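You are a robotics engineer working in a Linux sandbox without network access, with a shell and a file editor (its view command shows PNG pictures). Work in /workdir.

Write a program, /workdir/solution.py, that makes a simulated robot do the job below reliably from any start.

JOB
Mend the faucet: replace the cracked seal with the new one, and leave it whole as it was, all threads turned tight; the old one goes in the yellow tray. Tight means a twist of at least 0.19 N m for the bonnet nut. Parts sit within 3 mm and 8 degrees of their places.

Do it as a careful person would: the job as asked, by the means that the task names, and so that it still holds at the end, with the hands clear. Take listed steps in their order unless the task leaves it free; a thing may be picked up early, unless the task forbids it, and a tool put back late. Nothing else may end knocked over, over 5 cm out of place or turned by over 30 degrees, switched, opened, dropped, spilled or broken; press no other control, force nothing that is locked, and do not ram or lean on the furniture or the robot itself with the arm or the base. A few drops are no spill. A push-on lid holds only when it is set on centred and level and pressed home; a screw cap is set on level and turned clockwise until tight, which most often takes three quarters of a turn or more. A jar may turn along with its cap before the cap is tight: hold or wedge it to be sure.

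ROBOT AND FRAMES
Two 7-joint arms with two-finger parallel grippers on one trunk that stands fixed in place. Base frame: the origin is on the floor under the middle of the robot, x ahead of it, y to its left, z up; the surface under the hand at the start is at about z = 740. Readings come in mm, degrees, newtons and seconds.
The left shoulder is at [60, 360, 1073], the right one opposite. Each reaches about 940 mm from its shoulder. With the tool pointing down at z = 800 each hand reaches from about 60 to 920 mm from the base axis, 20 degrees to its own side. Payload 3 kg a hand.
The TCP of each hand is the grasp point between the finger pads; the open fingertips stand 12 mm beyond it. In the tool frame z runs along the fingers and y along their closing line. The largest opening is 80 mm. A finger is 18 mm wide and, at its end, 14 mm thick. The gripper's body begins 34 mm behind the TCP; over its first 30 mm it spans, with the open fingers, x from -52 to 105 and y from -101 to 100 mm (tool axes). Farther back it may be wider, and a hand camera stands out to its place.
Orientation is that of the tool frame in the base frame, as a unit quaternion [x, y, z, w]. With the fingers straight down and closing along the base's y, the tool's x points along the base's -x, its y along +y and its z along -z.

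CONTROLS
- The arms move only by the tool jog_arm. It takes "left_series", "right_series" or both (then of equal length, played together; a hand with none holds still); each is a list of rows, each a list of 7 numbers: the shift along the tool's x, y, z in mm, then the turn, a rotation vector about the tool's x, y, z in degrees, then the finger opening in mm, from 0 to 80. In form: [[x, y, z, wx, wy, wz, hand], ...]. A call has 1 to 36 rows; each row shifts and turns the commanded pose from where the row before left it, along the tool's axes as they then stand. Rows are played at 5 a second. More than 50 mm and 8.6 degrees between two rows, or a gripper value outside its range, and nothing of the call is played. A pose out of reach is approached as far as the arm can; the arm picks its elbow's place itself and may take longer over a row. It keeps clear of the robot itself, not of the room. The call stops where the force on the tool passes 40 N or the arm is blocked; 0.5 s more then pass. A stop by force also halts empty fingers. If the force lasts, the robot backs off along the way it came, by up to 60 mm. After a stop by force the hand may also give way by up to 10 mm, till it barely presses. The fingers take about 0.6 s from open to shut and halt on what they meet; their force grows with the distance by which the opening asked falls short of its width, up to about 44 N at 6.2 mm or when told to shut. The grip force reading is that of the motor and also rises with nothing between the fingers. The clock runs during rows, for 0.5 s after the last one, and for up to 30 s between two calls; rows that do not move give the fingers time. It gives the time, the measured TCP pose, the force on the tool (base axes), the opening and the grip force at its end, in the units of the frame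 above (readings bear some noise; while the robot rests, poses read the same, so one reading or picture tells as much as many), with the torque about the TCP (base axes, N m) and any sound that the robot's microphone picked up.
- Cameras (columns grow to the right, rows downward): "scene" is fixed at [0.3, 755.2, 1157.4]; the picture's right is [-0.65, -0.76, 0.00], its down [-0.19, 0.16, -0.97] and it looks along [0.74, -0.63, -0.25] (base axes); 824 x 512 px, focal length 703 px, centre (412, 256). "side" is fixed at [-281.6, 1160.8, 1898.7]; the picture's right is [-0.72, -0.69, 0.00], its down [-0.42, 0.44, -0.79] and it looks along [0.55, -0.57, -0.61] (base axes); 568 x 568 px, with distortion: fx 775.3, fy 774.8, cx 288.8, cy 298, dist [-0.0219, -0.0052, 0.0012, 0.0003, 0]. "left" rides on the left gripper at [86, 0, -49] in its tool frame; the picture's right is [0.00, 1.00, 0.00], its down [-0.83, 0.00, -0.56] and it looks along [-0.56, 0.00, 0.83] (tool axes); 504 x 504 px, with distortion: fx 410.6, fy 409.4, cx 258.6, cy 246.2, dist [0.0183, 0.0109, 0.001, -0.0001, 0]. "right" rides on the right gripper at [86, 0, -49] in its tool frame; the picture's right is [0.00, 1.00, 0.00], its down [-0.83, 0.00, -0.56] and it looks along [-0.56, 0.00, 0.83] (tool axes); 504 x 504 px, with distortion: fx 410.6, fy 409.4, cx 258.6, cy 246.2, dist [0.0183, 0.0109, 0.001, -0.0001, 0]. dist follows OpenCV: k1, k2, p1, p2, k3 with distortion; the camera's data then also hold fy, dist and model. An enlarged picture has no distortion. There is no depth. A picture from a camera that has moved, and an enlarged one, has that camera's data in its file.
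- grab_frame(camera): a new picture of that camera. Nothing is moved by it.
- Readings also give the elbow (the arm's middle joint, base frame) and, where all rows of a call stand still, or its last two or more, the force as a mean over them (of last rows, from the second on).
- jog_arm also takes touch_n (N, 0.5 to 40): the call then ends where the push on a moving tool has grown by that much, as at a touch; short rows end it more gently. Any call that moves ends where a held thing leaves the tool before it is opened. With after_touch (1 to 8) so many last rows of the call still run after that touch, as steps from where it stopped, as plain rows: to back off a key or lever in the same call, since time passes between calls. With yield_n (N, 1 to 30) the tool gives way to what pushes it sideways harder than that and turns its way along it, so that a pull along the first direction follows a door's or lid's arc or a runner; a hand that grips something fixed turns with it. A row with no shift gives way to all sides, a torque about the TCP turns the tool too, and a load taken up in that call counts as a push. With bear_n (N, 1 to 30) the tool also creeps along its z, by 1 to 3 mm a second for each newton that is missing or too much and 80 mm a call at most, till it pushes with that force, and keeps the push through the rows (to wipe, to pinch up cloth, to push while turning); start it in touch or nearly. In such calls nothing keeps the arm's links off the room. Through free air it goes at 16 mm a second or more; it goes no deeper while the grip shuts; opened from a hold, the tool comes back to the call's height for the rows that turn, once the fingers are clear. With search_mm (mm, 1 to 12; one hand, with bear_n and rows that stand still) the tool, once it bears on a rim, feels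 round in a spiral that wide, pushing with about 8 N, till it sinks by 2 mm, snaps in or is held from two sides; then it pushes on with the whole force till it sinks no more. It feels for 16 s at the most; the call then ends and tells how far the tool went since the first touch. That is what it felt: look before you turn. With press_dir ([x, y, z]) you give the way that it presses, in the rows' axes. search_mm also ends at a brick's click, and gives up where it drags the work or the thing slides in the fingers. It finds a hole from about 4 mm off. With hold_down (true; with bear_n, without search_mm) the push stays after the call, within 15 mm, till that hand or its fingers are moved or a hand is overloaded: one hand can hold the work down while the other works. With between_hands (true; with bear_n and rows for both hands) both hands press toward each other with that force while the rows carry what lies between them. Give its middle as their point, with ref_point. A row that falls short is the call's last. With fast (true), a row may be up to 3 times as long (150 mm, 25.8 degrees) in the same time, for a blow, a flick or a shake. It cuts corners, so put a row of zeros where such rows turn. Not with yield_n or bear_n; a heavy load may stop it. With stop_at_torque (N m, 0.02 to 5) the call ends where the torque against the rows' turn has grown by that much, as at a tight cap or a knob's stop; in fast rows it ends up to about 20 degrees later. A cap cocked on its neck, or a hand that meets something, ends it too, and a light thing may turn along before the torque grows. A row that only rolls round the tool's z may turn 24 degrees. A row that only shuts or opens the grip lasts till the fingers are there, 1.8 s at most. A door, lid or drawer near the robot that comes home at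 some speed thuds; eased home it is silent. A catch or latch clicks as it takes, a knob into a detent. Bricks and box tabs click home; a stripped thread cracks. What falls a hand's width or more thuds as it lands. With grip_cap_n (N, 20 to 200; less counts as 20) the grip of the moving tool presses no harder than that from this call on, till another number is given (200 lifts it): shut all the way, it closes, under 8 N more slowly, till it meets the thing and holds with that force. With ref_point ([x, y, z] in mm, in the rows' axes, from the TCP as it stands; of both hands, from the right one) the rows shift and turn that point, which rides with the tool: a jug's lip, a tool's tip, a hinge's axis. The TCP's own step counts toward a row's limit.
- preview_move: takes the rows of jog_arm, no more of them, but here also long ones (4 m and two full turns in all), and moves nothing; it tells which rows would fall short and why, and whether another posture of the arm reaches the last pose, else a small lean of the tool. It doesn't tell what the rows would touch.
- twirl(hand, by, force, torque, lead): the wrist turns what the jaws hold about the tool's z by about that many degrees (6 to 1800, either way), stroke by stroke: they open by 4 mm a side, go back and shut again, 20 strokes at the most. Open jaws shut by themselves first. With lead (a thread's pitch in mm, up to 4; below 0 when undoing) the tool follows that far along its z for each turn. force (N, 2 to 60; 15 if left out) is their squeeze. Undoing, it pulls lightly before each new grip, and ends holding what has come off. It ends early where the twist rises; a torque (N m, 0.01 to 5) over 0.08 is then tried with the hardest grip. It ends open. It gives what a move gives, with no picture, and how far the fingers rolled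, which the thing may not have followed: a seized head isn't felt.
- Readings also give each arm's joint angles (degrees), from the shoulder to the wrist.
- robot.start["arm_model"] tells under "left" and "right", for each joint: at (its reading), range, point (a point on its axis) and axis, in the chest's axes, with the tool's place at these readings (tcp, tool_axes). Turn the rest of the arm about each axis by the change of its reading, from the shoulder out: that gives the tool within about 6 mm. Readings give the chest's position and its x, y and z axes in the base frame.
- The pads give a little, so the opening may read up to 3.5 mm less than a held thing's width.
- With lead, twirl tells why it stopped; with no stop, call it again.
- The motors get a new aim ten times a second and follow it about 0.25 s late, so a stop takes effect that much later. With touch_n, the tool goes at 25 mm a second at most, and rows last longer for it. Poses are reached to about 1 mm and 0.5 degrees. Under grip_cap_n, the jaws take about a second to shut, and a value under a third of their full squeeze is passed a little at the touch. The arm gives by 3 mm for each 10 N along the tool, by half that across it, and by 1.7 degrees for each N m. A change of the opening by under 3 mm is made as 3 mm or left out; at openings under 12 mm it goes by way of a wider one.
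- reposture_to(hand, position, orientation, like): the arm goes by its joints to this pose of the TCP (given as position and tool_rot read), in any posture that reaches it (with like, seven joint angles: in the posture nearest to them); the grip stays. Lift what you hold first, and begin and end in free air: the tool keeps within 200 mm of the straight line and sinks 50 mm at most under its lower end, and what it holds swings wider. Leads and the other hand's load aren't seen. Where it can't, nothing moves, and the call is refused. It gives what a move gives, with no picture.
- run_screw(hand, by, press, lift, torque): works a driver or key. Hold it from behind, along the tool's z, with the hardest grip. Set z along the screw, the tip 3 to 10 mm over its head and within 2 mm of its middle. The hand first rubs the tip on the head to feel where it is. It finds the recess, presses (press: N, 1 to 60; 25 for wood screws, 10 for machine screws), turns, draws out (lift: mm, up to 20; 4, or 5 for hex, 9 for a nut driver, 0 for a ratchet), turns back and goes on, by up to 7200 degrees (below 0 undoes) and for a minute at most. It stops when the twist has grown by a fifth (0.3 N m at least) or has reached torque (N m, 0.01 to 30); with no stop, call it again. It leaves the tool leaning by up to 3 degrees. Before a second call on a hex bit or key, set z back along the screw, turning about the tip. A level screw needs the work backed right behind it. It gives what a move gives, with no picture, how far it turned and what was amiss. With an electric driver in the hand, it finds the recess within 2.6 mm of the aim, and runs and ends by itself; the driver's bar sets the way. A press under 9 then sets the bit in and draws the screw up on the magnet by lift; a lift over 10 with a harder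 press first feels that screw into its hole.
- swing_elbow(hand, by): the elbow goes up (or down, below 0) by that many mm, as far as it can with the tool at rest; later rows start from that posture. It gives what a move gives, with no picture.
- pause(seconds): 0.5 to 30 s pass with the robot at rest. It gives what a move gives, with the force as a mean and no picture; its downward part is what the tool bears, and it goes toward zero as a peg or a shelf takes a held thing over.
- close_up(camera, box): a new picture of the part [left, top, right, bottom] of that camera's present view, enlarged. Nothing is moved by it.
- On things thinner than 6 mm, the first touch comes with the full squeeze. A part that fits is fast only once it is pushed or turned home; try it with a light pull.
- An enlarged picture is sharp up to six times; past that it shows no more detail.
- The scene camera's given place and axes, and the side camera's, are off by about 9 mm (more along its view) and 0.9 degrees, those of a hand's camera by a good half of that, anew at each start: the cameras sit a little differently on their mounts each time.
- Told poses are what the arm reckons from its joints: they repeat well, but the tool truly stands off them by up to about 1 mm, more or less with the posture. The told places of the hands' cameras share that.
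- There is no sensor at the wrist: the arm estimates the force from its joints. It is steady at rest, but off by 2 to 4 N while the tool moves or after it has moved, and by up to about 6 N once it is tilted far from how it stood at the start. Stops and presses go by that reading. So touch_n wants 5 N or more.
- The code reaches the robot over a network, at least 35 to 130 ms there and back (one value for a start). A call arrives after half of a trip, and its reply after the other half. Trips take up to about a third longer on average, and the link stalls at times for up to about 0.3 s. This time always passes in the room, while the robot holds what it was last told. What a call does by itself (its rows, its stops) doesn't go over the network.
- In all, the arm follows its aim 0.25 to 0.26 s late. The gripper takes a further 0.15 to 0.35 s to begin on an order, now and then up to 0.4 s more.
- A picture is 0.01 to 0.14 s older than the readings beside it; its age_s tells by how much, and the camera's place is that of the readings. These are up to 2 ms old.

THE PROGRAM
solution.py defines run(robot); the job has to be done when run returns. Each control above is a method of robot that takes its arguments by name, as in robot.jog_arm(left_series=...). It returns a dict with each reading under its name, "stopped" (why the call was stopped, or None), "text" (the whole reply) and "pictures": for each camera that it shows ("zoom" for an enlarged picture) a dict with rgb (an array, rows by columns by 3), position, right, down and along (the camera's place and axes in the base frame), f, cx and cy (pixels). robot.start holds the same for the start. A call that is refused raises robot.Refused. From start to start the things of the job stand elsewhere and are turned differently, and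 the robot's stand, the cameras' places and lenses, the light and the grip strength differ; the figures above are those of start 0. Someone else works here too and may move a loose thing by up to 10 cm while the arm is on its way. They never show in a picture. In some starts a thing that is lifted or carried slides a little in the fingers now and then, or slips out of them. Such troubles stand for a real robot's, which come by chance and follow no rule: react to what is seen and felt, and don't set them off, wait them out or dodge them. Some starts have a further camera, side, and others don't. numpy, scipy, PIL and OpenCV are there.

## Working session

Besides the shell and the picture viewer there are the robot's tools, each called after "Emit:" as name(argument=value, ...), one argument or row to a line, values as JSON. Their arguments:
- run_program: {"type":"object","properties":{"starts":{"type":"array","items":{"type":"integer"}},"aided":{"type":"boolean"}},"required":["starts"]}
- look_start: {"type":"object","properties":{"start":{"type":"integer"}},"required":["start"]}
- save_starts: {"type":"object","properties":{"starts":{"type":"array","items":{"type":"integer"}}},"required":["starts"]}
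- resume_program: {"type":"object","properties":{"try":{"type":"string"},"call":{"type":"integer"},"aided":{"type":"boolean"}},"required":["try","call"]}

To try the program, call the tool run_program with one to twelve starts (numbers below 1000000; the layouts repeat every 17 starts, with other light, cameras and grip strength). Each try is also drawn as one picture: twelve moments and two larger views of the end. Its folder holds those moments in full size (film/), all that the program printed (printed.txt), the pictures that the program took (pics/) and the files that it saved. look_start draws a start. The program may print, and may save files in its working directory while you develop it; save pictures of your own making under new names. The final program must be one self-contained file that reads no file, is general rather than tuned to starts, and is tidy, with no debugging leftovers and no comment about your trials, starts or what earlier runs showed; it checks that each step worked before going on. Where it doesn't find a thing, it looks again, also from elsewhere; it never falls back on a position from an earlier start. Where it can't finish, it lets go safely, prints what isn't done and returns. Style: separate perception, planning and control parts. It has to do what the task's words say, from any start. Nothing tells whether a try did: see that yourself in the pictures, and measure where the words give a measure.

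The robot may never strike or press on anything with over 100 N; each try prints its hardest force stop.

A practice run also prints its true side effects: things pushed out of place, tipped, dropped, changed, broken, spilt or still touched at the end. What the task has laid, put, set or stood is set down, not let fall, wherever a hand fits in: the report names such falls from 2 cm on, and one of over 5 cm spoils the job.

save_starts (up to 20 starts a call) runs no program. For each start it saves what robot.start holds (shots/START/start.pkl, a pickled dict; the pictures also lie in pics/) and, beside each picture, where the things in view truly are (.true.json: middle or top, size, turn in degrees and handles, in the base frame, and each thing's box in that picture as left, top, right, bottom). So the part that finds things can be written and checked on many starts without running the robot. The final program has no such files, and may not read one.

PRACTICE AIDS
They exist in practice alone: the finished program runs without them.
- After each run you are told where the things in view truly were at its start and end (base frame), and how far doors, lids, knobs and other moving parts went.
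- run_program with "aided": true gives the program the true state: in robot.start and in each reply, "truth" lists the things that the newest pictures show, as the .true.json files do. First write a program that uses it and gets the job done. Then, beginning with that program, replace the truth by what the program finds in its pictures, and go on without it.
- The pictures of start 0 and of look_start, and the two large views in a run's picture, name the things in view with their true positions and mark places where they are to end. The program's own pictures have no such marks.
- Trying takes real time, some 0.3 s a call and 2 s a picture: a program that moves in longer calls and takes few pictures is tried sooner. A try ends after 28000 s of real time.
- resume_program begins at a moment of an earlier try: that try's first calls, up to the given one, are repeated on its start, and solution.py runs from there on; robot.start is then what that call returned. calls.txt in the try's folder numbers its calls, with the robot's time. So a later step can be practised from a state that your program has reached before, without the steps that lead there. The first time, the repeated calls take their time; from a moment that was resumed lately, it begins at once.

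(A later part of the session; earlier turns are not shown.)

View /workdir/v/a.png

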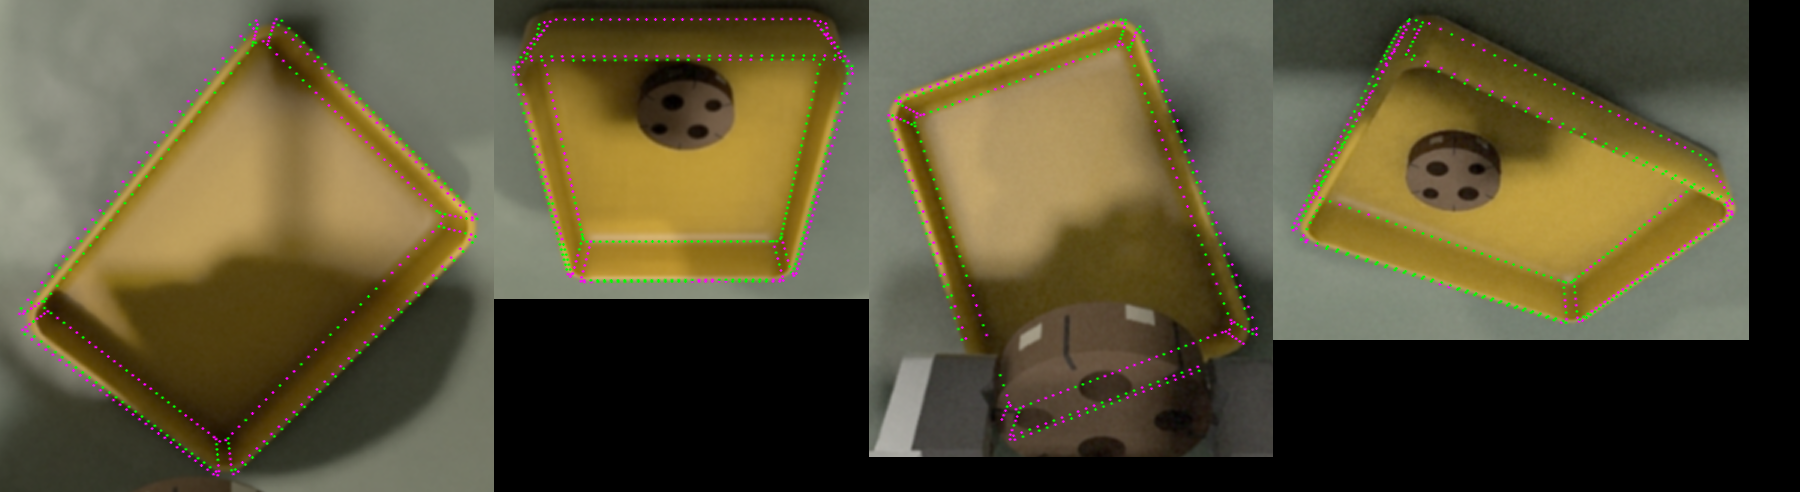

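```bash
cd /workdir && ls && ls src dev && wc -l src/* && cat dev/build.sh dev/resume.sh dev/pr.sh
```

```text
__pycache__
dev
pics
runs
shots
solution.py
src
start0
v
vw.py
dev:
build.sh
data.py
dims.json
dims.py
ed.py
hk.sh
hooktest.py
joint.py
last.sh
lib.py
mk.sh
mounts.pkl
mounts36.pkl
ortho.py
plib.py
pr.sh
resume.sh
spy.py
stats_task.py
t_cal.py
t_cal2.py
t_cls.py
t_col.py
t_col2.py
t_grid.py
t_l.py
t_leaf.py
t_leaf2.py
t_p.py
t_s.py
t_search.py
vw.py
wrap.py
x.sh
x_hose.py
xlib.py

src:
10_geometry.py
15_shapes.py
20_things.py
30_perception.py
40_planning.py
50_control.py
60_skills.py
70_job.py
  100 src/10_geometry.py
  104 src/15_shapes.py
  194 src/20_things.py
  333 src/30_perception.py
  257 src/40_planning.py
   84 src/50_control.py
  237 src/60_skills.py
  230 src/70_job.py
 1539 total
#!/bin/bash
# build.sh [dev|final] [extra file]
cd /workdir
if [ "$1" = final ]; then cat src/*.py > solution.py; else cat src/*.py dev/wrap.py $2 > solution.py; fi
python3 -m py_compile solution.py && wc -l solution.py
#!/bin/bash
# resume.sh run call [extra]
cd /workdir; python3 -c "
import base64; print('\nSTATE=pickle.loads(base64.b64decode(%r))'%base64.b64encode(open('runs/$1/state_%03d.pkl'%$2,'rb').read()))" > /tmp/state.py
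dev/build.sh dev "/tmp/state.py $3"
#!/bin/bash
cd /workdir; for d in $(ls -d runs/* | tail -${1:-1}); do echo "== $d $(tail -1 $d/calls.txt)"; grep -v '^\s*$' $d/printed.txt | cut -c1-${W:-200}; done
```

```bash
cd /workdir && cat src/10_geometry* src/15_shapes* src/20_things*
```

```text
from contextlib import suppress
from functools import cache
from itertools import chain, cycle, islice, product

import cv2
import numpy as np
from scipy.optimize import least_squares
from scipy.spatial import ConvexHull
from scipy.spatial.transform import Rotation

# ------------------------------------------------------------------ geometry
# Lengths are in mm, angles in degrees, forces in N; places are in the base frame.

TABLE = 740.0
UP = np.array([0.0, 0.0, 1.0])
FLIP = np.diag([1.0, -1.0, -1.0])


def turn(vector):
    """The rotation matrix of a rotation vector."""
    return Rotation.from_rotvec(vector, degrees=True).as_matrix()


def turn_vector(matrix):
    return Rotation.from_matrix(matrix).as_rotvec(degrees=True)


def unit(vector):
    return vector / np.maximum(np.linalg.norm(vector, axis=-1, keepdims=True), 1e-9)


def wrap(angle, period=360.0):
    return (angle + period / 2) % period - period / 2


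def bearing(vector):
    return np.degrees(np.arctan2(vector[1], vector[0]))


def swing(a, b):
    """The shortest turn that takes the unit vector a to b, as a rotation vector."""
    axis = np.cross(a, b)
    return unit(axis) * np.degrees(np.arctan2(np.linalg.norm(axis), a @ b))


class Pose:
    """A place p and an orientation R."""

    def __init__(self, p=(0, 0, 0), R=np.eye(3)):
        self.p, self.R = np.array(p, float), np.array(R, float)

    def __matmul__(self, other):
        return Pose(self.carry(other.p), self.R @ other.R)

    def inverse(self):
        return Pose(-self.R.T @ self.p, self.R.T)

    def carry(self, points):
        """Points of this frame, in the frame above."""
        return np.asarray(points) @ self.R.T + self.p

    def local(self, points):
        """Points of the frame above, in this frame."""
        return (np.asarray(points) - self.p) @ self.R

    def moved(self, shift):
        return Pose(self.p + shift, self.R)

    def raised(self, height):
        return self.moved(UP * height)

    def at_height(self, z):
        return self.raised(z - self.p[2])

    def turned(self, vector, pivot=None):
        pivot = self.p if pivot is None else pivot
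        R = turn(vector)
        return Pose(pivot + R @ (self.p - pivot), R @ self.R)

    def near(self, other, distance, angle):
        return (np.linalg.norm(self.p - other.p) < distance
                and np.linalg.norm(turn_vector(self.R @ other.R.T)) < angle)

    @property
    def heading(self):
        return bearing(self.R[:, 0])

    @property
    def tilt(self):
        return np.linalg.norm(swing(UP, self.R[:, 2]))


def upright(point, heading=0.0):
    return Pose(point, turn(UP * heading))


def tool_pose(point, heading, lean=0.0):
    """Fingers down, the camera's side toward heading; a lean raises that side."""
    return Pose(point, turn(UP * heading) @ turn([0, -lean, 0]) @ FLIP)



class Solid:
    """The convex hull of some corners, in one colour."""

    def __init__(self, corners, colour):
        self.corners, self.colour = np.array(corners, float), colour
        self.low, self.high = self.corners.min(0), self.corners.max(0)
        hull = ConvexHull(self.corners)
        self.planes = np.unique(hull.equations.round(5), axis=0)
        marks = []
        for face, neighbours in enumerate(hull.neighbors):
            for k, other in enumerate(neighbours):
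                normals = hull.equations[[face, other], :3]
                if other > face and normals[0] @ normals[1] < 0.9999:
                    a, b = self.corners[np.delete(hull.simplices[face], k)]
                    length = np.linalg.norm(b - a)
                    count = int(min(length / 3 + 1, 30)) * (length > 0.3)
                    marks += [(a + (b - a) * (i + 0.5) / count, unit(b - a), *normals) for i in range(count)]
        self.marks = np.array(marks)

    def holds(self, points, margin):
        """Whether any of the points lies in it, or within the margin of it."""
        near = points[((points > self.low - margin) & (points < self.high + margin)).all(1)]
        return len(near) > 0 and (near @ self.planes[:, :3].T + self.planes[:, 3]).max(1).min() < margin

    def hit(self, eye, rays):
        """For each ray from the eye: how far it runs to this solid, and the normal there."""
        slope = rays @ self.planes[:, :3].T
        run = -(self.planes[:, :3] @ eye + self.planes[:, 3]) / np.where(slope == 0, 1e-12, slope)
        entries = np.where(slope < 0, run, -np.inf)
        entry, leaving = entries.max(1), np.where(slope < 0, np.inf, run).min(1)
        return np.where((entry < leaving) & (entry > 0), entry, np.inf), self.planes[entries.argmax(1), :3]


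def rod(a, b, width, colour, end_width=None, sides=32):
    """A round or many-sided bar from a to b; plain numbers are heights on the z axis."""
    a, b = (UP * end if np.isscalar(end) else np.array(end, float) for end in (a, b))
    angles = (np.arange(sides) + 0.5) * 2 * np.pi / sides
    rim = np.c_[np.cos(angles), np.sin(angles), 0 * angles] @ turn(swing(UP, unit(b - a))).T / 2
    return Solid([*(a + rim * width), *(b + rim * (end_width or width))], colour)


def block(xs, ys, zs, colour):
    return Solid([(x, y, z) for x in xs for y in ys for z in zs], colour)


def spot(x, y, z, width, colour=None, sides=24):
    """A mark or the mouth of a hole on a level face."""
    return rod((x, y, z - 0.05), (x, y, z + 0.05), width, colour, sides=sides)


class Shape:
    """Solids that move as one; berth is the room to leave round them."""

    def __init__(self, *solids, berth=0.0):
        self.solids, self.berth = solids, berth
        self.corners = np.vstack([solid.corners for solid in solids])
        self.marks = np.vstack([solid.marks for solid in solids])
        self.low, self.high = self.corners.min(0), self.corners.max(0)
        self.middle = (self.low + self.high) / 2
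        self.radius = np.linalg.norm(self.corners - self.middle, axis=1).max()

    def placed(self, pose):
        return [Solid(pose.carry(solid.corners), solid.colour) for solid in self.solids]

    def lowest(self, pose):
        return pose.carry(self.corners)[:, 2].min()

    def resting(self, pose, level=TABLE):
        """The pose, raised or lowered till the shape just touches that level."""
        return pose.raised(level - self.lowest(pose))

    def pierced(self, other, pose, margin):
        """Whether an edge of the other shape, at this pose in our frame, comes within the margin."""
        corners = pose.carry(other.corners)
        if (corners.min(0) > self.high + margin).any() or (corners.max(0) < self.low - margin).any():
            return False
        points = np.vstack([corners, pose.carry(other.marks[::2, 0])])
        points = points[((points > self.low - margin) & (points < self.high + margin)).all(1)]
        return len(points) > 0 and any(solid.holds(points, margin) for solid in self.solids)

    def meets(self, pose, other, other_pose, margin):
        margin += self.berth + other.berth
        apart = np.linalg.norm(pose.carry(self.middle) - other_pose.carry(other.middle))
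        if apart > self.radius + other.radius + margin:
            return False
        between = pose.inverse() @ other_pose
        return self.pierced(other, between, margin) or other.pierced(self, between.inverse(), margin)

    def hit(self, pose, eye, rays):
        """For each ray from the eye: how far it runs to the shape, the solid it meets, the normal."""
        runs, normals = zip(*(solid.hit(pose.local(eye), rays @ pose.R) for solid in self.solids))
        first, every = np.argmin(runs, axis=0), np.arange(len(rays))
        return np.array(runs)[first, every], first, np.array(normals)[first, every] @ pose.R.T

    def edges(self, pose, eye):
        """Points on the outline and the creases that face the eye, and their directions."""
        points, directions, left, right = self.marks.transpose(1, 0, 2)
        sight = unit(pose.local(eye) - points)
        facing = np.array([(left * sight).sum(1), (right * sight).sum(1)])
        crease = (left * right).sum(1) < 0.93
        chosen = np.where(crease, facing.max(0) > 0.1, facing.prod(0) < 0)
        return points[chosen], directions[chosen]


# -------------------------------------------------------------------- things
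# Each shape stands on z = 0 with its axis along z; the faucet's spout and lever point along x.

def seal(colour):
    holes = [spot(x, y, z, width) for z in (0, 9.2)
             for x, y, width in ((0, 11, 5.7), (0, -11, 5.7), (8.5, 0, 7.5), (-8.5, 0, 7.5))]
    return Shape(rod(0, 9.2, 34.1, colour), *holes)


def ring(foot):
    return [rod(foot, foot + 8.3, 34.6, "red"), spot(0, 0, foot, 22.3), spot(0, 0, foot + 8.3, 22.3)]


def stand(side):
    """Half of the faucet's stand: a leg, a foot and a hose."""
    tip, cuff = (33 * side, -145, 6.5), (30 * side, -129, 6.5)
    return [block((44.3 * side, 49.5 * side), (-44.7, 44.7), (0, 42), "navy"),
            block((49.5 * side, 76 * side), (-44.7, 44.7), (0, 4.3), "navy"),
            rod((12 * side, -35, 12), cuff, 10, "grey", sides=20),
            rod(cuff, tip, 13, "red" if side > 0 else "blue", sides=20)]


def tray_wall(far, half, heading):
    corners = [(far - inward - flare, side * (half - flare - 5), z)
               for z, flare in ((0, 4), (23, 0)) for inward in (0, 1.5) for side in (1, -1)]
    return Solid(upright((0, 0, 0), heading).carry(corners), "brass")


SEAT = Shape(rod(97.6, 116, 39, "brass"), spot(7.7, 0, 116, 6.8), spot(-7.7, 0, 116, 6.8),
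             *[rod((0, y, 116), (0, y, 130.5), 5, "brass", sides=20) for y in (11, -11)])
BODY = Shape(block((-44.3, 44.3), (-44.7, 44.7), (37, 42), "navy"), *stand(1), *stand(-1),
             rod(42, 44.3, 62, None), rod(42, 97.6, 55, "chrome"), *SEAT.solids,
             rod((20, 0, 74), (180, 0, 104), 20.3, "chrome", sides=20),
             rod((178, 0, 68), (178, 0, 108), 22, None, sides=20))
CARTRIDGE = Shape(rod(0, 7.8, 35, None), rod(7.8, 31.4, 35, "grey"), rod(31.4, 40.8, 21.7, "grey"),
                  block((-4.4, 4.4), (-4.4, 4.4), (40.8, 69), "brass"))
RINGED_CARTRIDGE = Shape(*CARTRIDGE.solids, *ring(31.4))
NUT = Shape(rod(0, 63.7, 48.1, "brass", sides=12), rod(63.7, 65, 48.1, "brass", 46.2, sides=12),
            spot(0, 0, 65, 23.8, sides=12), spot(0, 0, 0, 41, sides=12))
SLEEVE = Shape(rod(0, 72.3, 56.1, "chrome"), rod(72.3, 78.4, 56.1, "chrome", 46.1),
               rod(78.4, 80.3, 46.1, "chrome", 21), spot(0, 0, 80.3, 20.5), spot(0, 0, 0, 51))
HANDLE = Shape(rod(0, 20.1, 39.2, "chrome"), rod(20.1, 24.2, 39.2, "chrome", 30.1),
               Solid([(x, y, top - down) for x, top in ((10, 20.9), (91.7, 35.9))
                      for y in (-8, 8) for down in (0, 5.8)], "chrome"),
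               spot(0, 5, 24.2, 5.4, "red"), spot(0, -5, 24.2, 5.4, "blue"))
TRAY = Shape(block((-61, 61), (-46, 46), (0, 4.5), "brass"), tray_wall(66, 51, 0), tray_wall(66, 51, 180),
             tray_wall(51, 66, 90), tray_wall(51, 66, 270), berth=2)
LEAFLET = Shape(Solid([(x + back, y, z) for x, z in ((-96, 0), (52, 265))
                       for y in (-210, 210) for back in (0, 2)], "grey"),
                block((-94, 96), (-210, 210), (0, 2), "grey"), berth=10)

# The gripper in its tool frame, and the wrist with x toward the forearm.
CAMERA = np.array([86.0, 0.0, -49.0])
FINGER = Shape(block((-9, 9), (0, 14), (-12, 12), None),
               Solid([(x, y, z) for x in (-10, 10) for y, z in ((1, -12), (15, -5), (1, -36), (27, -36))], None))
HAND = Shape(block((-21, 21), (-101, 101), (-105, -34), None), block((-53, -21), (-20, 20), (-105, -55), None),
             Solid([(x, y, z) for x, z in ((105, -56), (91, -35), (69, -50), (90, -78), (20, -115), (20, -85))
                    for y in (-14, 14)], None),
             rod(-105, -260, 90, None, sides=12))
WRIST = Shape(rod((0, -95, 0), (0, 95, 0), 108, None, sides=12))
FOREARM = Shape(rod(0, 300, 110, None, sides=12))


def fingers(pose, gap):
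    return [(FINGER, pose @ upright((0, side * gap / 2, 0), 90 - side * 90)) for side in (1, -1)]


STANDING, LYING, INVERTED = (0, 0, 0), (0, 90, 0), (180, 0, 0)
PITCH, THREAD_LENGTH = 1.5, 6.3


class Thing:
    """Something in the room: its shape, the colour to find it by, and its pose once that is known.
    rests are the turns that lay it in the ways it may lie; it looks alike every period degrees."""

    def __init__(self, name, shape, colour, period=360, rests=(STANDING,)):
        self.name, self.shape, self.colour, self.period, self.rests = name, shape, colour, period, rests
        self.shapes = [shape]
        self.pose, self.fitted, self.lost_near = None, False, None

    @property
    def middle(self):
        return self.pose.carry(self.shape.middle)

    def put(self, pose, fitted=False):
        self.pose, self.fitted, self.lost_near = pose, fitted, None

    def lose(self, place):
        self.pose, self.fitted, self.lost_near = None, False, place

    def postures(self, rest, place, level):
        """The poses in which it may rest in that way, with its middle over that place."""
        tipped = Pose(R=turn(rest))
        for heading in np.arange(0, self.period if abs(tipped.R[2, 2]) > 0.9 else 360, 20):
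            pose = tipped.turned(UP * heading)
            yield self.shape.resting(pose.moved(place - pose.carry(self.shape.middle)), level)

    def upward(self, rest, near):
        """Its own direction that points up in that rest; where it can roll, the one nearest to near."""
        rolls = rest is LYING and self.period < 360
        return unit(near * (1, 1, 0) + (1e-6, 0, 0)) if rolls else turn(rest)[2]

    def settled(self, pose, level):
        """How it comes to rest on that level when it is let go at this pose."""
        now = pose.R[2]
        up = max((self.upward(rest, now) for rest in self.rests), key=lambda up: up @ now)
        return self.shape.resting(pose.turned(swing(pose.R @ up, UP), pose.carry(self.shape.middle)), level)

    def spun(self, pose):
        """The pose turned about its axis in those ways that only small marks tell apart."""
        spins = np.arange(15, self.period, 15) if self.period < 360 and self.shape.radius < 60 else []
        return [pose @ upright((0, 0, 0), wrap(spin, self.period)) for spin in spins]


class Part(Thing):
    """A part of the faucet. seat is the height of its foot when fitted, and it fits alike every key
    degrees. grips are the heights on it where the fingers may take it, the usual one first; it is
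    width wide there, and the fingers are told to close to squeeze."""

    def __init__(self, *looks, seat, grips, width, squeeze=0.0, key=None):
        super().__init__(*looks)
        self.seat, self.grips, self.width, self.squeeze = Pose(UP * seat), grips, width, squeeze
        self.key = key or self.period
        self.opening = min(width + 22, 80)


class Bench:
    """What is known of the table and of all that stands on it."""

    def __init__(self):
        two_ways, three_ways = (STANDING, LYING), (STANDING, LYING, INVERTED)
        on_edge = [turn_vector(turn((0, 7, 0)) @ turn((angle, 0, 0))) for angle in (90, -90)]
        on_its_back = turn_vector(turn((0, -6, 0)) @ turn(INVERTED))
        self.faucet = Thing("faucet", BODY, "navy")
        self.tray = Thing("tray", TRAY, "brass", 180)
        self.leaflet = Thing("leaflet", LEAFLET, "grey")
        self.old_seal = Part("cracked seal", seal("brown"), "brown", 180, two_ways,
                             seat=116, grips=[14], width=34, squeeze=31)
        self.new_seal = Part("new seal", seal("blue"), "blue", 180, two_ways,
                             seat=116, grips=[13.5], width=34, squeeze=32)
        self.cartridge = Part("cartridge", RINGED_CARTRIDGE, "brass", 90, two_ways,
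                              seat=125, grips=[38, 33, 20], width=35, key=360)
        self.ring = Part("ring", Shape(*ring(0)), "red", 1, two_ways,
                         seat=156.4, grips=[13.5], width=34.6, squeeze=32)
        self.nut = Part("nut", NUT, "brass", 30, three_ways, seat=104, grips=[59, 47, 32, 18, 6], width=48)
        self.sleeve = Part("sleeve", SLEEVE, "grey", 1, three_ways, seat=98, grips=[75.5, 62, 40, 18, 5], width=56)
        self.handle = Part("handle", HANDLE, "grey", 360, [STANDING, *on_edge, on_its_back],
                           seat=181, grips=[15, 1], width=39)
        self.cartridge.shapes.append(CARTRIDGE)
        self.handle.seat = Pose((-0.3, 0, 180.4), turn((0, 4, 0)))
        self.parts = [self.old_seal, self.new_seal, self.cartridge, self.ring, self.nut, self.sleeve, self.handle]
        self.things = [self.faucet, self.tray, self.leaflet, *self.parts]
        self.whole = Thing("faucet", Shape(*BODY.solids, *SLEEVE.placed(self.sleeve.seat),
                                           *HANDLE.placed(self.handle.seat)), "navy")
        self.bounds, self.walls = None, []

    def enclose(self, bounds):
        """Notes the table's bounds; a wall may stand at each of its sides but the robot's."""
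        (_, right), (far, left) = self.bounds = bounds
        spans = [((far - 20, far + 300), (right, left)),
                 ((-500, far), (right - 300, right + 10)), ((-500, far), (left - 10, left + 300))]
        self.walls = [(Shape(block(xs, ys, (TABLE, 2000), "grey"), berth=15), Pose()) for xs, ys in spans]

    def known(self, but=None):
        """The shape and pose of everything whose place is known."""
        return self.walls + [(thing.shape, thing.pose) for thing in self.things
                             if thing.pose is not None and thing is not but]

    def seat(self, part):
        return self.faucet.pose @ part.seat

    def seat_is_open(self, part):
        """Whether the parts that go under it are fitted, and none of those that go over it."""
        if part not in self.parts:
            return False
        fitted = [other for other in self.parts if other.fitted]
        if self.cartridge.fitted and self.cartridge.shape is RINGED_CARTRIDGE:
            fitted.append(self.ring)
        return len(fitted) == max(self.parts.index(part) - 1, 0)

    def seated(self, part):
        """Whether the part was seen to be all the way down and square on its seat."""
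        off = self.seat(part).inverse() @ part.pose
        askew = wrap(off.heading, part.period) if part.key > 30 else 0
        return part.fitted and np.linalg.norm(off.p) < 2.3 and off.tilt < 5 and abs(askew) < 6

    def in_tray(self, point):
        return self.tray.pose is not None and (np.abs(self.tray.pose.local(point)) < (55, 40, 30)).all()

    def level(self, point):
        """The height of what lies under a point near the table."""
        return TABLE + 4.5 * self.in_tray(point)
```

```bash
cd /workdir && cat src/30_perception*
```

```text
# ---------------------------------------------------------------- perception

# Each colour's range of greenness and of warmth, as log ratios counted from the table's own.
COLOURS = {
    "table": ((-0.045, 0.2), (-0.2, 0.25)),
    "grey": ((-0.25, -0.05), (-0.17, 0.33)),
    "navy": ((-0.25, 0.0), (-0.7, -0.13)),
    "blue": ((-0.3, 0.4), (-4.0, -0.55)),
    "red": ((-3.0, -0.35), (0.4, 4.0)),
    "brown": ((-0.25, 0.03), (0.3, 1.1)),
    "brass": ((0.06, 2.0), (0.5, 4.0)),
}
SHADES = {**{name: name for name in COLOURS}, "chrome": "grey"}
NUMBERS = {name: list(COLOURS).index(shade) for name, shade in SHADES.items()}


class Camera:
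    """A hand's camera: how it sits off its told place, and the tint in which it shows the table."""

    def __init__(self):
        self.mount, self.cast = Pose(), None

    def balance(self, tints):
        """Takes the cast out of a picture's tints; the first picture has to show mostly table."""
        if self.cast is None:
            pixels = tints.reshape(-1, 2)
            self.cast = np.median(pixels[pixels[:, 0] > np.percentile(pixels[:, 0], 30)], axis=0)
        return tints - self.cast


class View:
    """One picture freed of distortion, its camera's pose, and the fingers that stand in it."""

    def __init__(self, picture, camera, fingers=()):
        self.focus = np.array([picture["f"], picture.get("fy", picture["f"])])
        self.centre = np.array([picture["cx"], picture["cy"]])
        axes = np.transpose([picture["right"], picture["down"], picture["along"]])
        self.told = Pose(picture["position"], Rotation.from_matrix(axes).as_matrix())
        self.camera, self.fingers = self.told @ camera.mount, list(fingers)
        lens = np.eye(3)
        lens[[0, 1], [0, 1]], lens[:2, 2] = self.focus, self.centre
        rgb = cv2.undistort(np.float32(picture["rgb"]), lens, np.array(picture.get("dist", [0.0] * 5)))
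        self.size = np.array(rgb.shape[1::-1])
        self.image = cv2.GaussianBlur(np.log(rgb + 30), (0, 0), 0.8)
        red, green, blue = cv2.split(np.log(cv2.GaussianBlur(rgb, (0, 0), 1.5) + 4))
        self.tints = camera.balance(np.dstack([green - (red + blue) / 2, red - blue]))
        hidden = [self.cover(pose.carry(solid.corners)) for shape, pose in self.fingers for solid in shape.solids]
        self.colours = {name: self.likeness(*ranges) * ~np.any(hidden, axis=0) for name, ranges in COLOURS.items()}

    def likeness(self, greenness, warmth):
        """For each pixel, from 1 (well within these ranges) to -1."""
        low, high = np.transpose([greenness, warmth])
        within = np.minimum(self.tints - low, high - self.tints) / (0.02, 0.08)
        return np.float32(within.min(2).clip(-1, 1))

    def project(self, points):
        """The pixels of points, and how many pixels a millimetre spans there."""
        local = self.camera.local(points)
        depth = np.maximum(local[..., 2], 1e-3)
        return local[..., :2] / depth[..., None] * self.focus + self.centre, self.focus[0] / depth

    def holds(self, pixels):
        return ((pixels > 5) & (pixels < self.size - 6)).all(-1)

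    def cover(self, corners):
        """The pixels that a convex solid with these corners covers, and a few more round them."""
        ahead = self.camera.local(corners)[:, 2] - 15
        front, back = corners[ahead > 0], corners[ahead <= 0]
        share = ahead[ahead > 0, None] / (ahead[ahead > 0, None] - ahead[ahead <= 0])
        cuts = front[:, None] + share[..., None] * (back - front[:, None])
        mask = np.zeros(self.size[::-1], np.uint8)
        if len(front):
            hull = cv2.convexHull(np.int32(self.project(np.vstack([front, *cuts]))[0]))
            cv2.polylines(cv2.fillConvexPoly(mask, hull, 1), [hull], True, 1, 9)
        return mask > 0

    def nearest(self, things, rays):
        """How far each ray runs till it meets a finger or one of the placed shapes."""
        runs = [shape.hit(pose, self.camera.p, rays)[0] for shape, pose in [*self.fingers, *things]]
        return np.min([np.full(len(rays), np.inf), *runs], axis=0)


def sample(image, pixels):
    pixels = np.float32(pixels)
    return cv2.remap(image, pixels[..., 0], pixels[..., 1], cv2.INTER_LINEAR, borderMode=cv2.BORDER_REPLICATE)


class Outline:
    """A shape's visible edges in a view, each point paired with the sharp edge nearest to it."""

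    def __init__(self, view, shape, pose, others, reach):
        points, directions = shape.edges(pose, view.camera.p)
        sight = pose.carry(points) - view.camera.p
        pixels, scale = view.project(pose.carry(points))
        seen = view.holds(pixels)
        seen[seen] = (view.nearest([(shape, pose), *others], unit(sight[seen]))
                      > np.linalg.norm(sight[seen], axis=1) - 0.5)
        self.view, self.points = view, points[seen]
        pixels, scale = pixels[seen], scale[seen]
        along = unit(view.project(pose.carry(self.points + directions[seen]))[0] - pixels)
        self.normals = along[:, ::-1] * (1, -1)
        self.targets, self.weights = pixels, np.zeros(len(pixels))
        if len(pixels):
            spread = np.maximum(reach * scale, 1.5)
            offsets, self.weights = self.search(pixels, along, spread)
            self.targets = pixels + self.normals * offsets[:, None]
        self.grain = np.maximum(0.15 * scale, 0.5)

    def search(self, pixels, along, spread):
        """Looks across the edges; a shadow's soft border is told from a thing's by its width."""
        half = int(min(2.5 * spread.max(), 50)) + 6
        steps = np.arange(-half, half + 1)
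        across = pixels[:, None] + self.normals[:, None] * steps[:, None]
        profiles = np.mean([sample(self.view.image, across + along[:, None] * k) for k in (-2, 0, 2)], axis=0)
        slopes = np.gradient(profiles, axis=1)
        soft = cv2.GaussianBlur(slopes, (17, 1), 4.0)
        tint = slopes - slopes.mean(2, keepdims=True)
        strength = np.linalg.norm(slopes - soft + 1.5 * tint, axis=2) * ((slopes * (slopes - soft)).sum(2) > 0)
        before, here, after = strength[:, :-2], strength[:, 1:-1], strength[:, 2:]
        merit = (here / (here + 0.04) * np.exp(-(steps[1:-1] / spread[:, None]) ** 2 / 2)
                 * (here >= before) * (here > after) * self.view.holds(across[:, 1:-1]))
        best = np.arange(len(pixels)), merit.argmax(1)
        before, here, after = before[best], here[best], after[best]
        finer = (after - before) / (2 * np.maximum(2 * here - before - after, 1e-6))
        return steps[1:-1][best[1]] + finer.clip(-1, 1), (merit[best] > 0) * here ** 2 / (here ** 2 + 0.025 ** 2)

    def misses(self, pose):
        pixels = self.view.project(pose.carry(self.points))[0]
        return ((pixels - self.targets) * self.normals).sum(1) / self.grain


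def fit_outline(views, shape, pose, slack, others=(), reaches=(3.0, 2.0, 1.2, 0.8, 0.5)):
    """Draws a pose onto the edges in the views; slack is how far it may shift and turn.
    Returns the pose and the share of its edges that the pictures bear out."""
    def posed(by):
        shift, twist = (by * slack).reshape(2, 3)
        return pose.turned(twist, pose.carry(shape.middle)).moved(shift)

    def misses(by):
        place = posed(by)
        return np.concatenate([outline.misses(place) for outline in outlines])

    change, ones = np.zeros(6), np.eye(6)
    for reach in reaches:
        outlines = [Outline(view, shape, posed(change), others, reach) for view in views]
        trust = np.concatenate([outline.weights for outline in outlines])
        for _ in range(3):
            miss = misses(change)
            slopes = np.transpose([(misses(change + step) - miss) / 1e-3 for step in ones * 1e-3])
            weighted = slopes.T * 0.1 * trust / (1 + (miss / (3 * reach)) ** 2) ** 2
            change = change - np.linalg.solve(weighted @ slopes + ones, weighted @ miss + change)
    return posed(change), trust @ np.exp(-(misses(change) / 2.5) ** 2) / max(len(trust), 30)


def best(fits):
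    return max(fits, key=lambda fit: fit[1])


class Evidence:
    """A view's colours, less what the things already known account for."""

    def __init__(self, view, known):
        self.view, self.known = view, known
        maps = {name: image.copy() for name, image in view.colours.items()}
        for shape, pose in known:
            for solid in shape.solids:
                covered = view.cover(pose.carry(solid.corners))
                names = [SHADES[solid.colour]] if solid.colour else ["grey", "navy", "brown"]
                for name in names + ["navy"] * (solid.colour == "chrome"):
                    np.maximum(maps["table"], view.colours[name], out=maps["table"], where=covered)
                    np.minimum(maps[name], 0, out=maps[name], where=covered)
        self.maps = np.pad([maps[name] for name in COLOURS], ((0, 0), (1, 1), (1, 1)))

    def at(self, points, colours):
        """How well each point shows the colour of that number; 0 outside the picture."""
        pixels = (self.view.project(points)[0] + 1.5).clip(0, self.view.size + 1).astype(int)
        return self.maps[colours, pixels[..., 1], pixels[..., 0]]

    def merit(self, shape, pose, shifts):
        """For each shift of the pose: does the shape show its colours, with the table's round it?"""
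        eye, middle = self.view.camera.p, pose.carry(shape.middle)
        pixel, scale = self.view.project(middle)
        if scale > 20 or (np.abs(pixel - self.view.centre) > self.view.size / 2 + scale * shape.radius).any():
            return np.zeros(len(shifts))
        side = np.linspace(-1.25, 1.25, 36) * shape.radius
        sheet = np.stack([*np.meshgrid(side, side), np.zeros((36, 36))], -1).reshape(-1, 3)
        rays = unit(Pose(middle, turn(swing(UP, unit(eye - middle)))).carry(sheet) - eye)
        runs, solids, normals = shape.hit(pose, eye, rays)
        inside = np.isfinite(runs)
        around = (cv2.dilate(np.uint8(inside.reshape(36, 36)), np.ones((5, 5))).ravel() > 0) & ~inside
        runs[~inside] = np.linalg.norm(middle - eye)
        colours = np.array([solid.colour or "" for solid in shape.solids])[solids]
        mirrored = rays[:, 2] - 2 * (rays * normals).sum(1) * normals[:, 2]
        inside &= (colours != "") & ((colours != "chrome") | (mirrored > 0.15))
        weights = 0.7 * inside / max(inside.sum(), 1) + 0.3 * around / max(around.sum(), 1)
        used = np.flatnonzero(weights)
        used = used[self.view.nearest(self.known, rays[used]) > runs[used] - 8]
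        numbers = [NUMBERS[colours[i] if inside[i] else "table"] for i in used]
        points = eye + rays[used] * runs[used, None]
        return self.at(points + shifts[:, None], np.array(numbers, int)) @ weights[used]


def square(half, count):
    """A level grid of shifts."""
    side = np.linspace(-half, half, count)
    return np.array([(x, y, 0) for x in side for y in side])


def level_grid(bounds, z):
    xs, ys = (np.arange(low, high, 5.0) for low, high in zip(*bounds))
    return np.stack(np.meshgrid(xs, ys, z, indexing="ij"), -1)[:, :, 0]


def table_bounds(views):
    """The lowest and the highest x and y of the table top, as far as the views show it."""
    grid = level_grid([(0, -1200), (1500, 1200)], TABLE)
    shown = np.max([Evidence(view, []).at(grid, NUMBERS["table"]) for view in views], axis=0) > 0.5
    _, patches = cv2.connectedComponents(cv2.morphologyEx(np.uint8(shown), cv2.MORPH_OPEN, np.ones((9, 9))))
    top = grid[patches == np.bincount(patches.ravel())[1:].argmax() + 1, :2]
    return np.percentile(top, (0.3, 99.7), axis=0)


def likely_places(evidence, thing, bounds, count):
    """The places within the bounds where the most of the thing's colour is unaccounted for."""
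    grid, size = level_grid(bounds, TABLE + min(thing.shape.middle[2], 40)), min(thing.shape.radius, 150)
    shown = np.max([item.at(grid, NUMBERS[thing.colour]) for item in evidence], axis=0).clip(0)
    shown = cv2.GaussianBlur(shown, (0, 0), size / 15, borderType=cv2.BORDER_CONSTANT)
    places = []
    while len(places) < count and shown.max() > 0.05:
        places.append(grid.reshape(-1, 3)[shown.argmax()])
        shown[np.linalg.norm(grid - places[-1], axis=2) < 1.2 * size] = 0
    return places


def match_colours(evidence, shape, guesses, span, turn_span):
    """Slides and turns the guesses to where the colours agree best; gives (pose, merit), best first."""
    def slid(pose, shifts):
        merit = sum(item.merit(shape, pose, shifts) for item in evidence)
        return pose.moved(shifts[merit.argmax()]), merit.max()

    fits = sorted((slid(guess, square(span, 15)) for guess in guesses), key=lambda fit: -fit[1])[:5]
    for share in (0.5, 0.25, 0.12):
        fits = [best(slid(pose.turned(UP * angle, pose.carry(shape.middle)), square(span * share / 2, 7))
                     for angle in {-share * turn_span, 0.0, share * turn_span}) for pose, _ in fits]
    return sorted(fits, key=lambda fit: -fit[1])[:3]


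def fit_thing(views, thing, guesses, slack, known):
    """The best fit of a thing from any of the guesses, turned about its axis as its marks show."""
    reaches = np.array([4.0, 2.5, 1.5, 0.9, 0.5]) * max(thing.shape.radius / 80, 1)
    pose, support = best(fit_outline(views, thing.shape, guess, slack, known, reaches) for guess in guesses)
    spins = [fit_outline(views, thing.shape, spun, slack, known, reaches[2:]) for spun in thing.spun(pose)]
    return best([(pose, support + 0.005), *spins])


def colour_merit(evidence, thing, pose):
    return max(item.merit(thing.shape, pose, np.zeros((1, 3)))[0] for item in evidence)


def fit_resting(evidence, thing, guesses):
    """Fits a thing that rests near one of the guesses, and scores it by its edges and its colours.
    Several views may also show that a part lies propped on something."""
    views, known = [item.view for item in evidence], evidence[0].known
    slack = (5, 5, 0.5, 0.3, 0.3, 10) if abs(guesses[0].R[2, 2]) > 0.999 else (5, 5, 1.5, 5, 5, 10)
    pose, support = fit_thing(views, thing, guesses, slack, known)
    if len(views) > 1 and isinstance(thing, Part):
        propped, propped_support = fit_outline(views, thing.shape, pose, (5, 5, 4, 12, 12, 12), known, (6, 4, 2, 1, 0.5))
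        if propped_support > support + 0.12 and thing.shape.lowest(propped) > TABLE - 2:
            pose, support = propped, propped_support
    return pose, support * colour_merit(evidence, thing, pose)


def identify(views, thing, known, bounds, level=TABLE):
    """Where within the bounds the thing most likely rests, and its score there."""
    evidence = [Evidence(view, known) for view in views]
    places, matches = likely_places(evidence, thing, bounds, 3), []
    for rest in thing.rests:
        guesses = [pose for place in places for pose in thing.postures(rest, place, level)]
        matches += match_colours(evidence, thing.shape, guesses, min(0.8 * thing.shape.radius, 120), 20)
    least = 0.6 * max([merit for _, merit in matches], default=0)
    return best([(None, 0.0), *(fit_resting(evidence, thing, [pose]) for pose, merit in matches if merit > least)])


def track(view, thing, known):
    """The pose and score of a thing that should rest about where it was seen or put."""
    evidence = [Evidence(view, known)]
    nearby, _ = match_colours(evidence, thing.shape, [thing.pose], 14, 8)[0]
    return fit_resting(evidence, thing, [thing.pose, nearby])


def fit_stacked(views, part, guesses, known, slack=(0.5, 0.5, 3, 2, 2, 6)):
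    """The pose and score of a part on the faucet; its score is nil where the colours speak against it."""
    pose, support = fit_thing(views, part, guesses, slack, known)
    return pose, support * (colour_merit([Evidence(view, known) for view in views], part, pose) > -0.05)


def fit_held(view, part, pose, known):
    """The pose and score of a part that should be in the fingers, but may have slid in them."""
    guesses = [pose.raised(height) for height in (0, -4, -9)]
    return best(fit_outline([view], part.shape, guess, (3, 3, 3, 3, 3, 5), known) for guess in guesses)


def calibrate(views, shape, pose, slack):
    """From one camera's views of an upright shape from several sides: the camera's true mount, the
    shape's pose (slack is how far it may shift), and how well the pictures bear them out."""
    def posed(by):
        mount = Pose(by[:3] * (4, 4, 6), turn(by[3:6] * 0.45))
        return mount, pose.turned(UP * by[6] * slack / 3).moved((*by[7:] * slack, 0))

    def misses(by):
        mount, place = posed(by)
        return np.concatenate([by, *(weight * ((told @ mount).carry(points) - place.carry(anchors)).ravel()
                                     for told, points, weight in sightings)])

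    anchors = np.array([(-40, -40, 20), (40, -40, 170), (40, 40, 20), (-40, 40, 170)])
    change = np.zeros(9)
    for _ in range(2):
        mount, place = posed(change)
        sightings = []
        for view in views:
            view.camera = view.told @ mount
            guesses = place, match_colours([Evidence(view, [])], shape, [place], 20, 0)[0][0]
            own, support = best(fit_outline([view], shape, guess, (8, 8, 8, 0.3, 0.3, 1), (), (7, 5, 3, 2, 1.2, 0.7))
                                for guess in guesses)
            weight = 1400 * support ** 3 / np.linalg.norm(own.p - view.camera.p)
            sightings.append((view.told, view.camera.local(own.carry(anchors)), weight))
        change = least_squares(misses, change, loss="soft_l1").x
    mount, place = posed(change)
    for view in views:
        view.camera = view.told @ mount
    return mount, place, fit_outline(views, shape, place, np.zeros(6), (), [0.7])[1]
```

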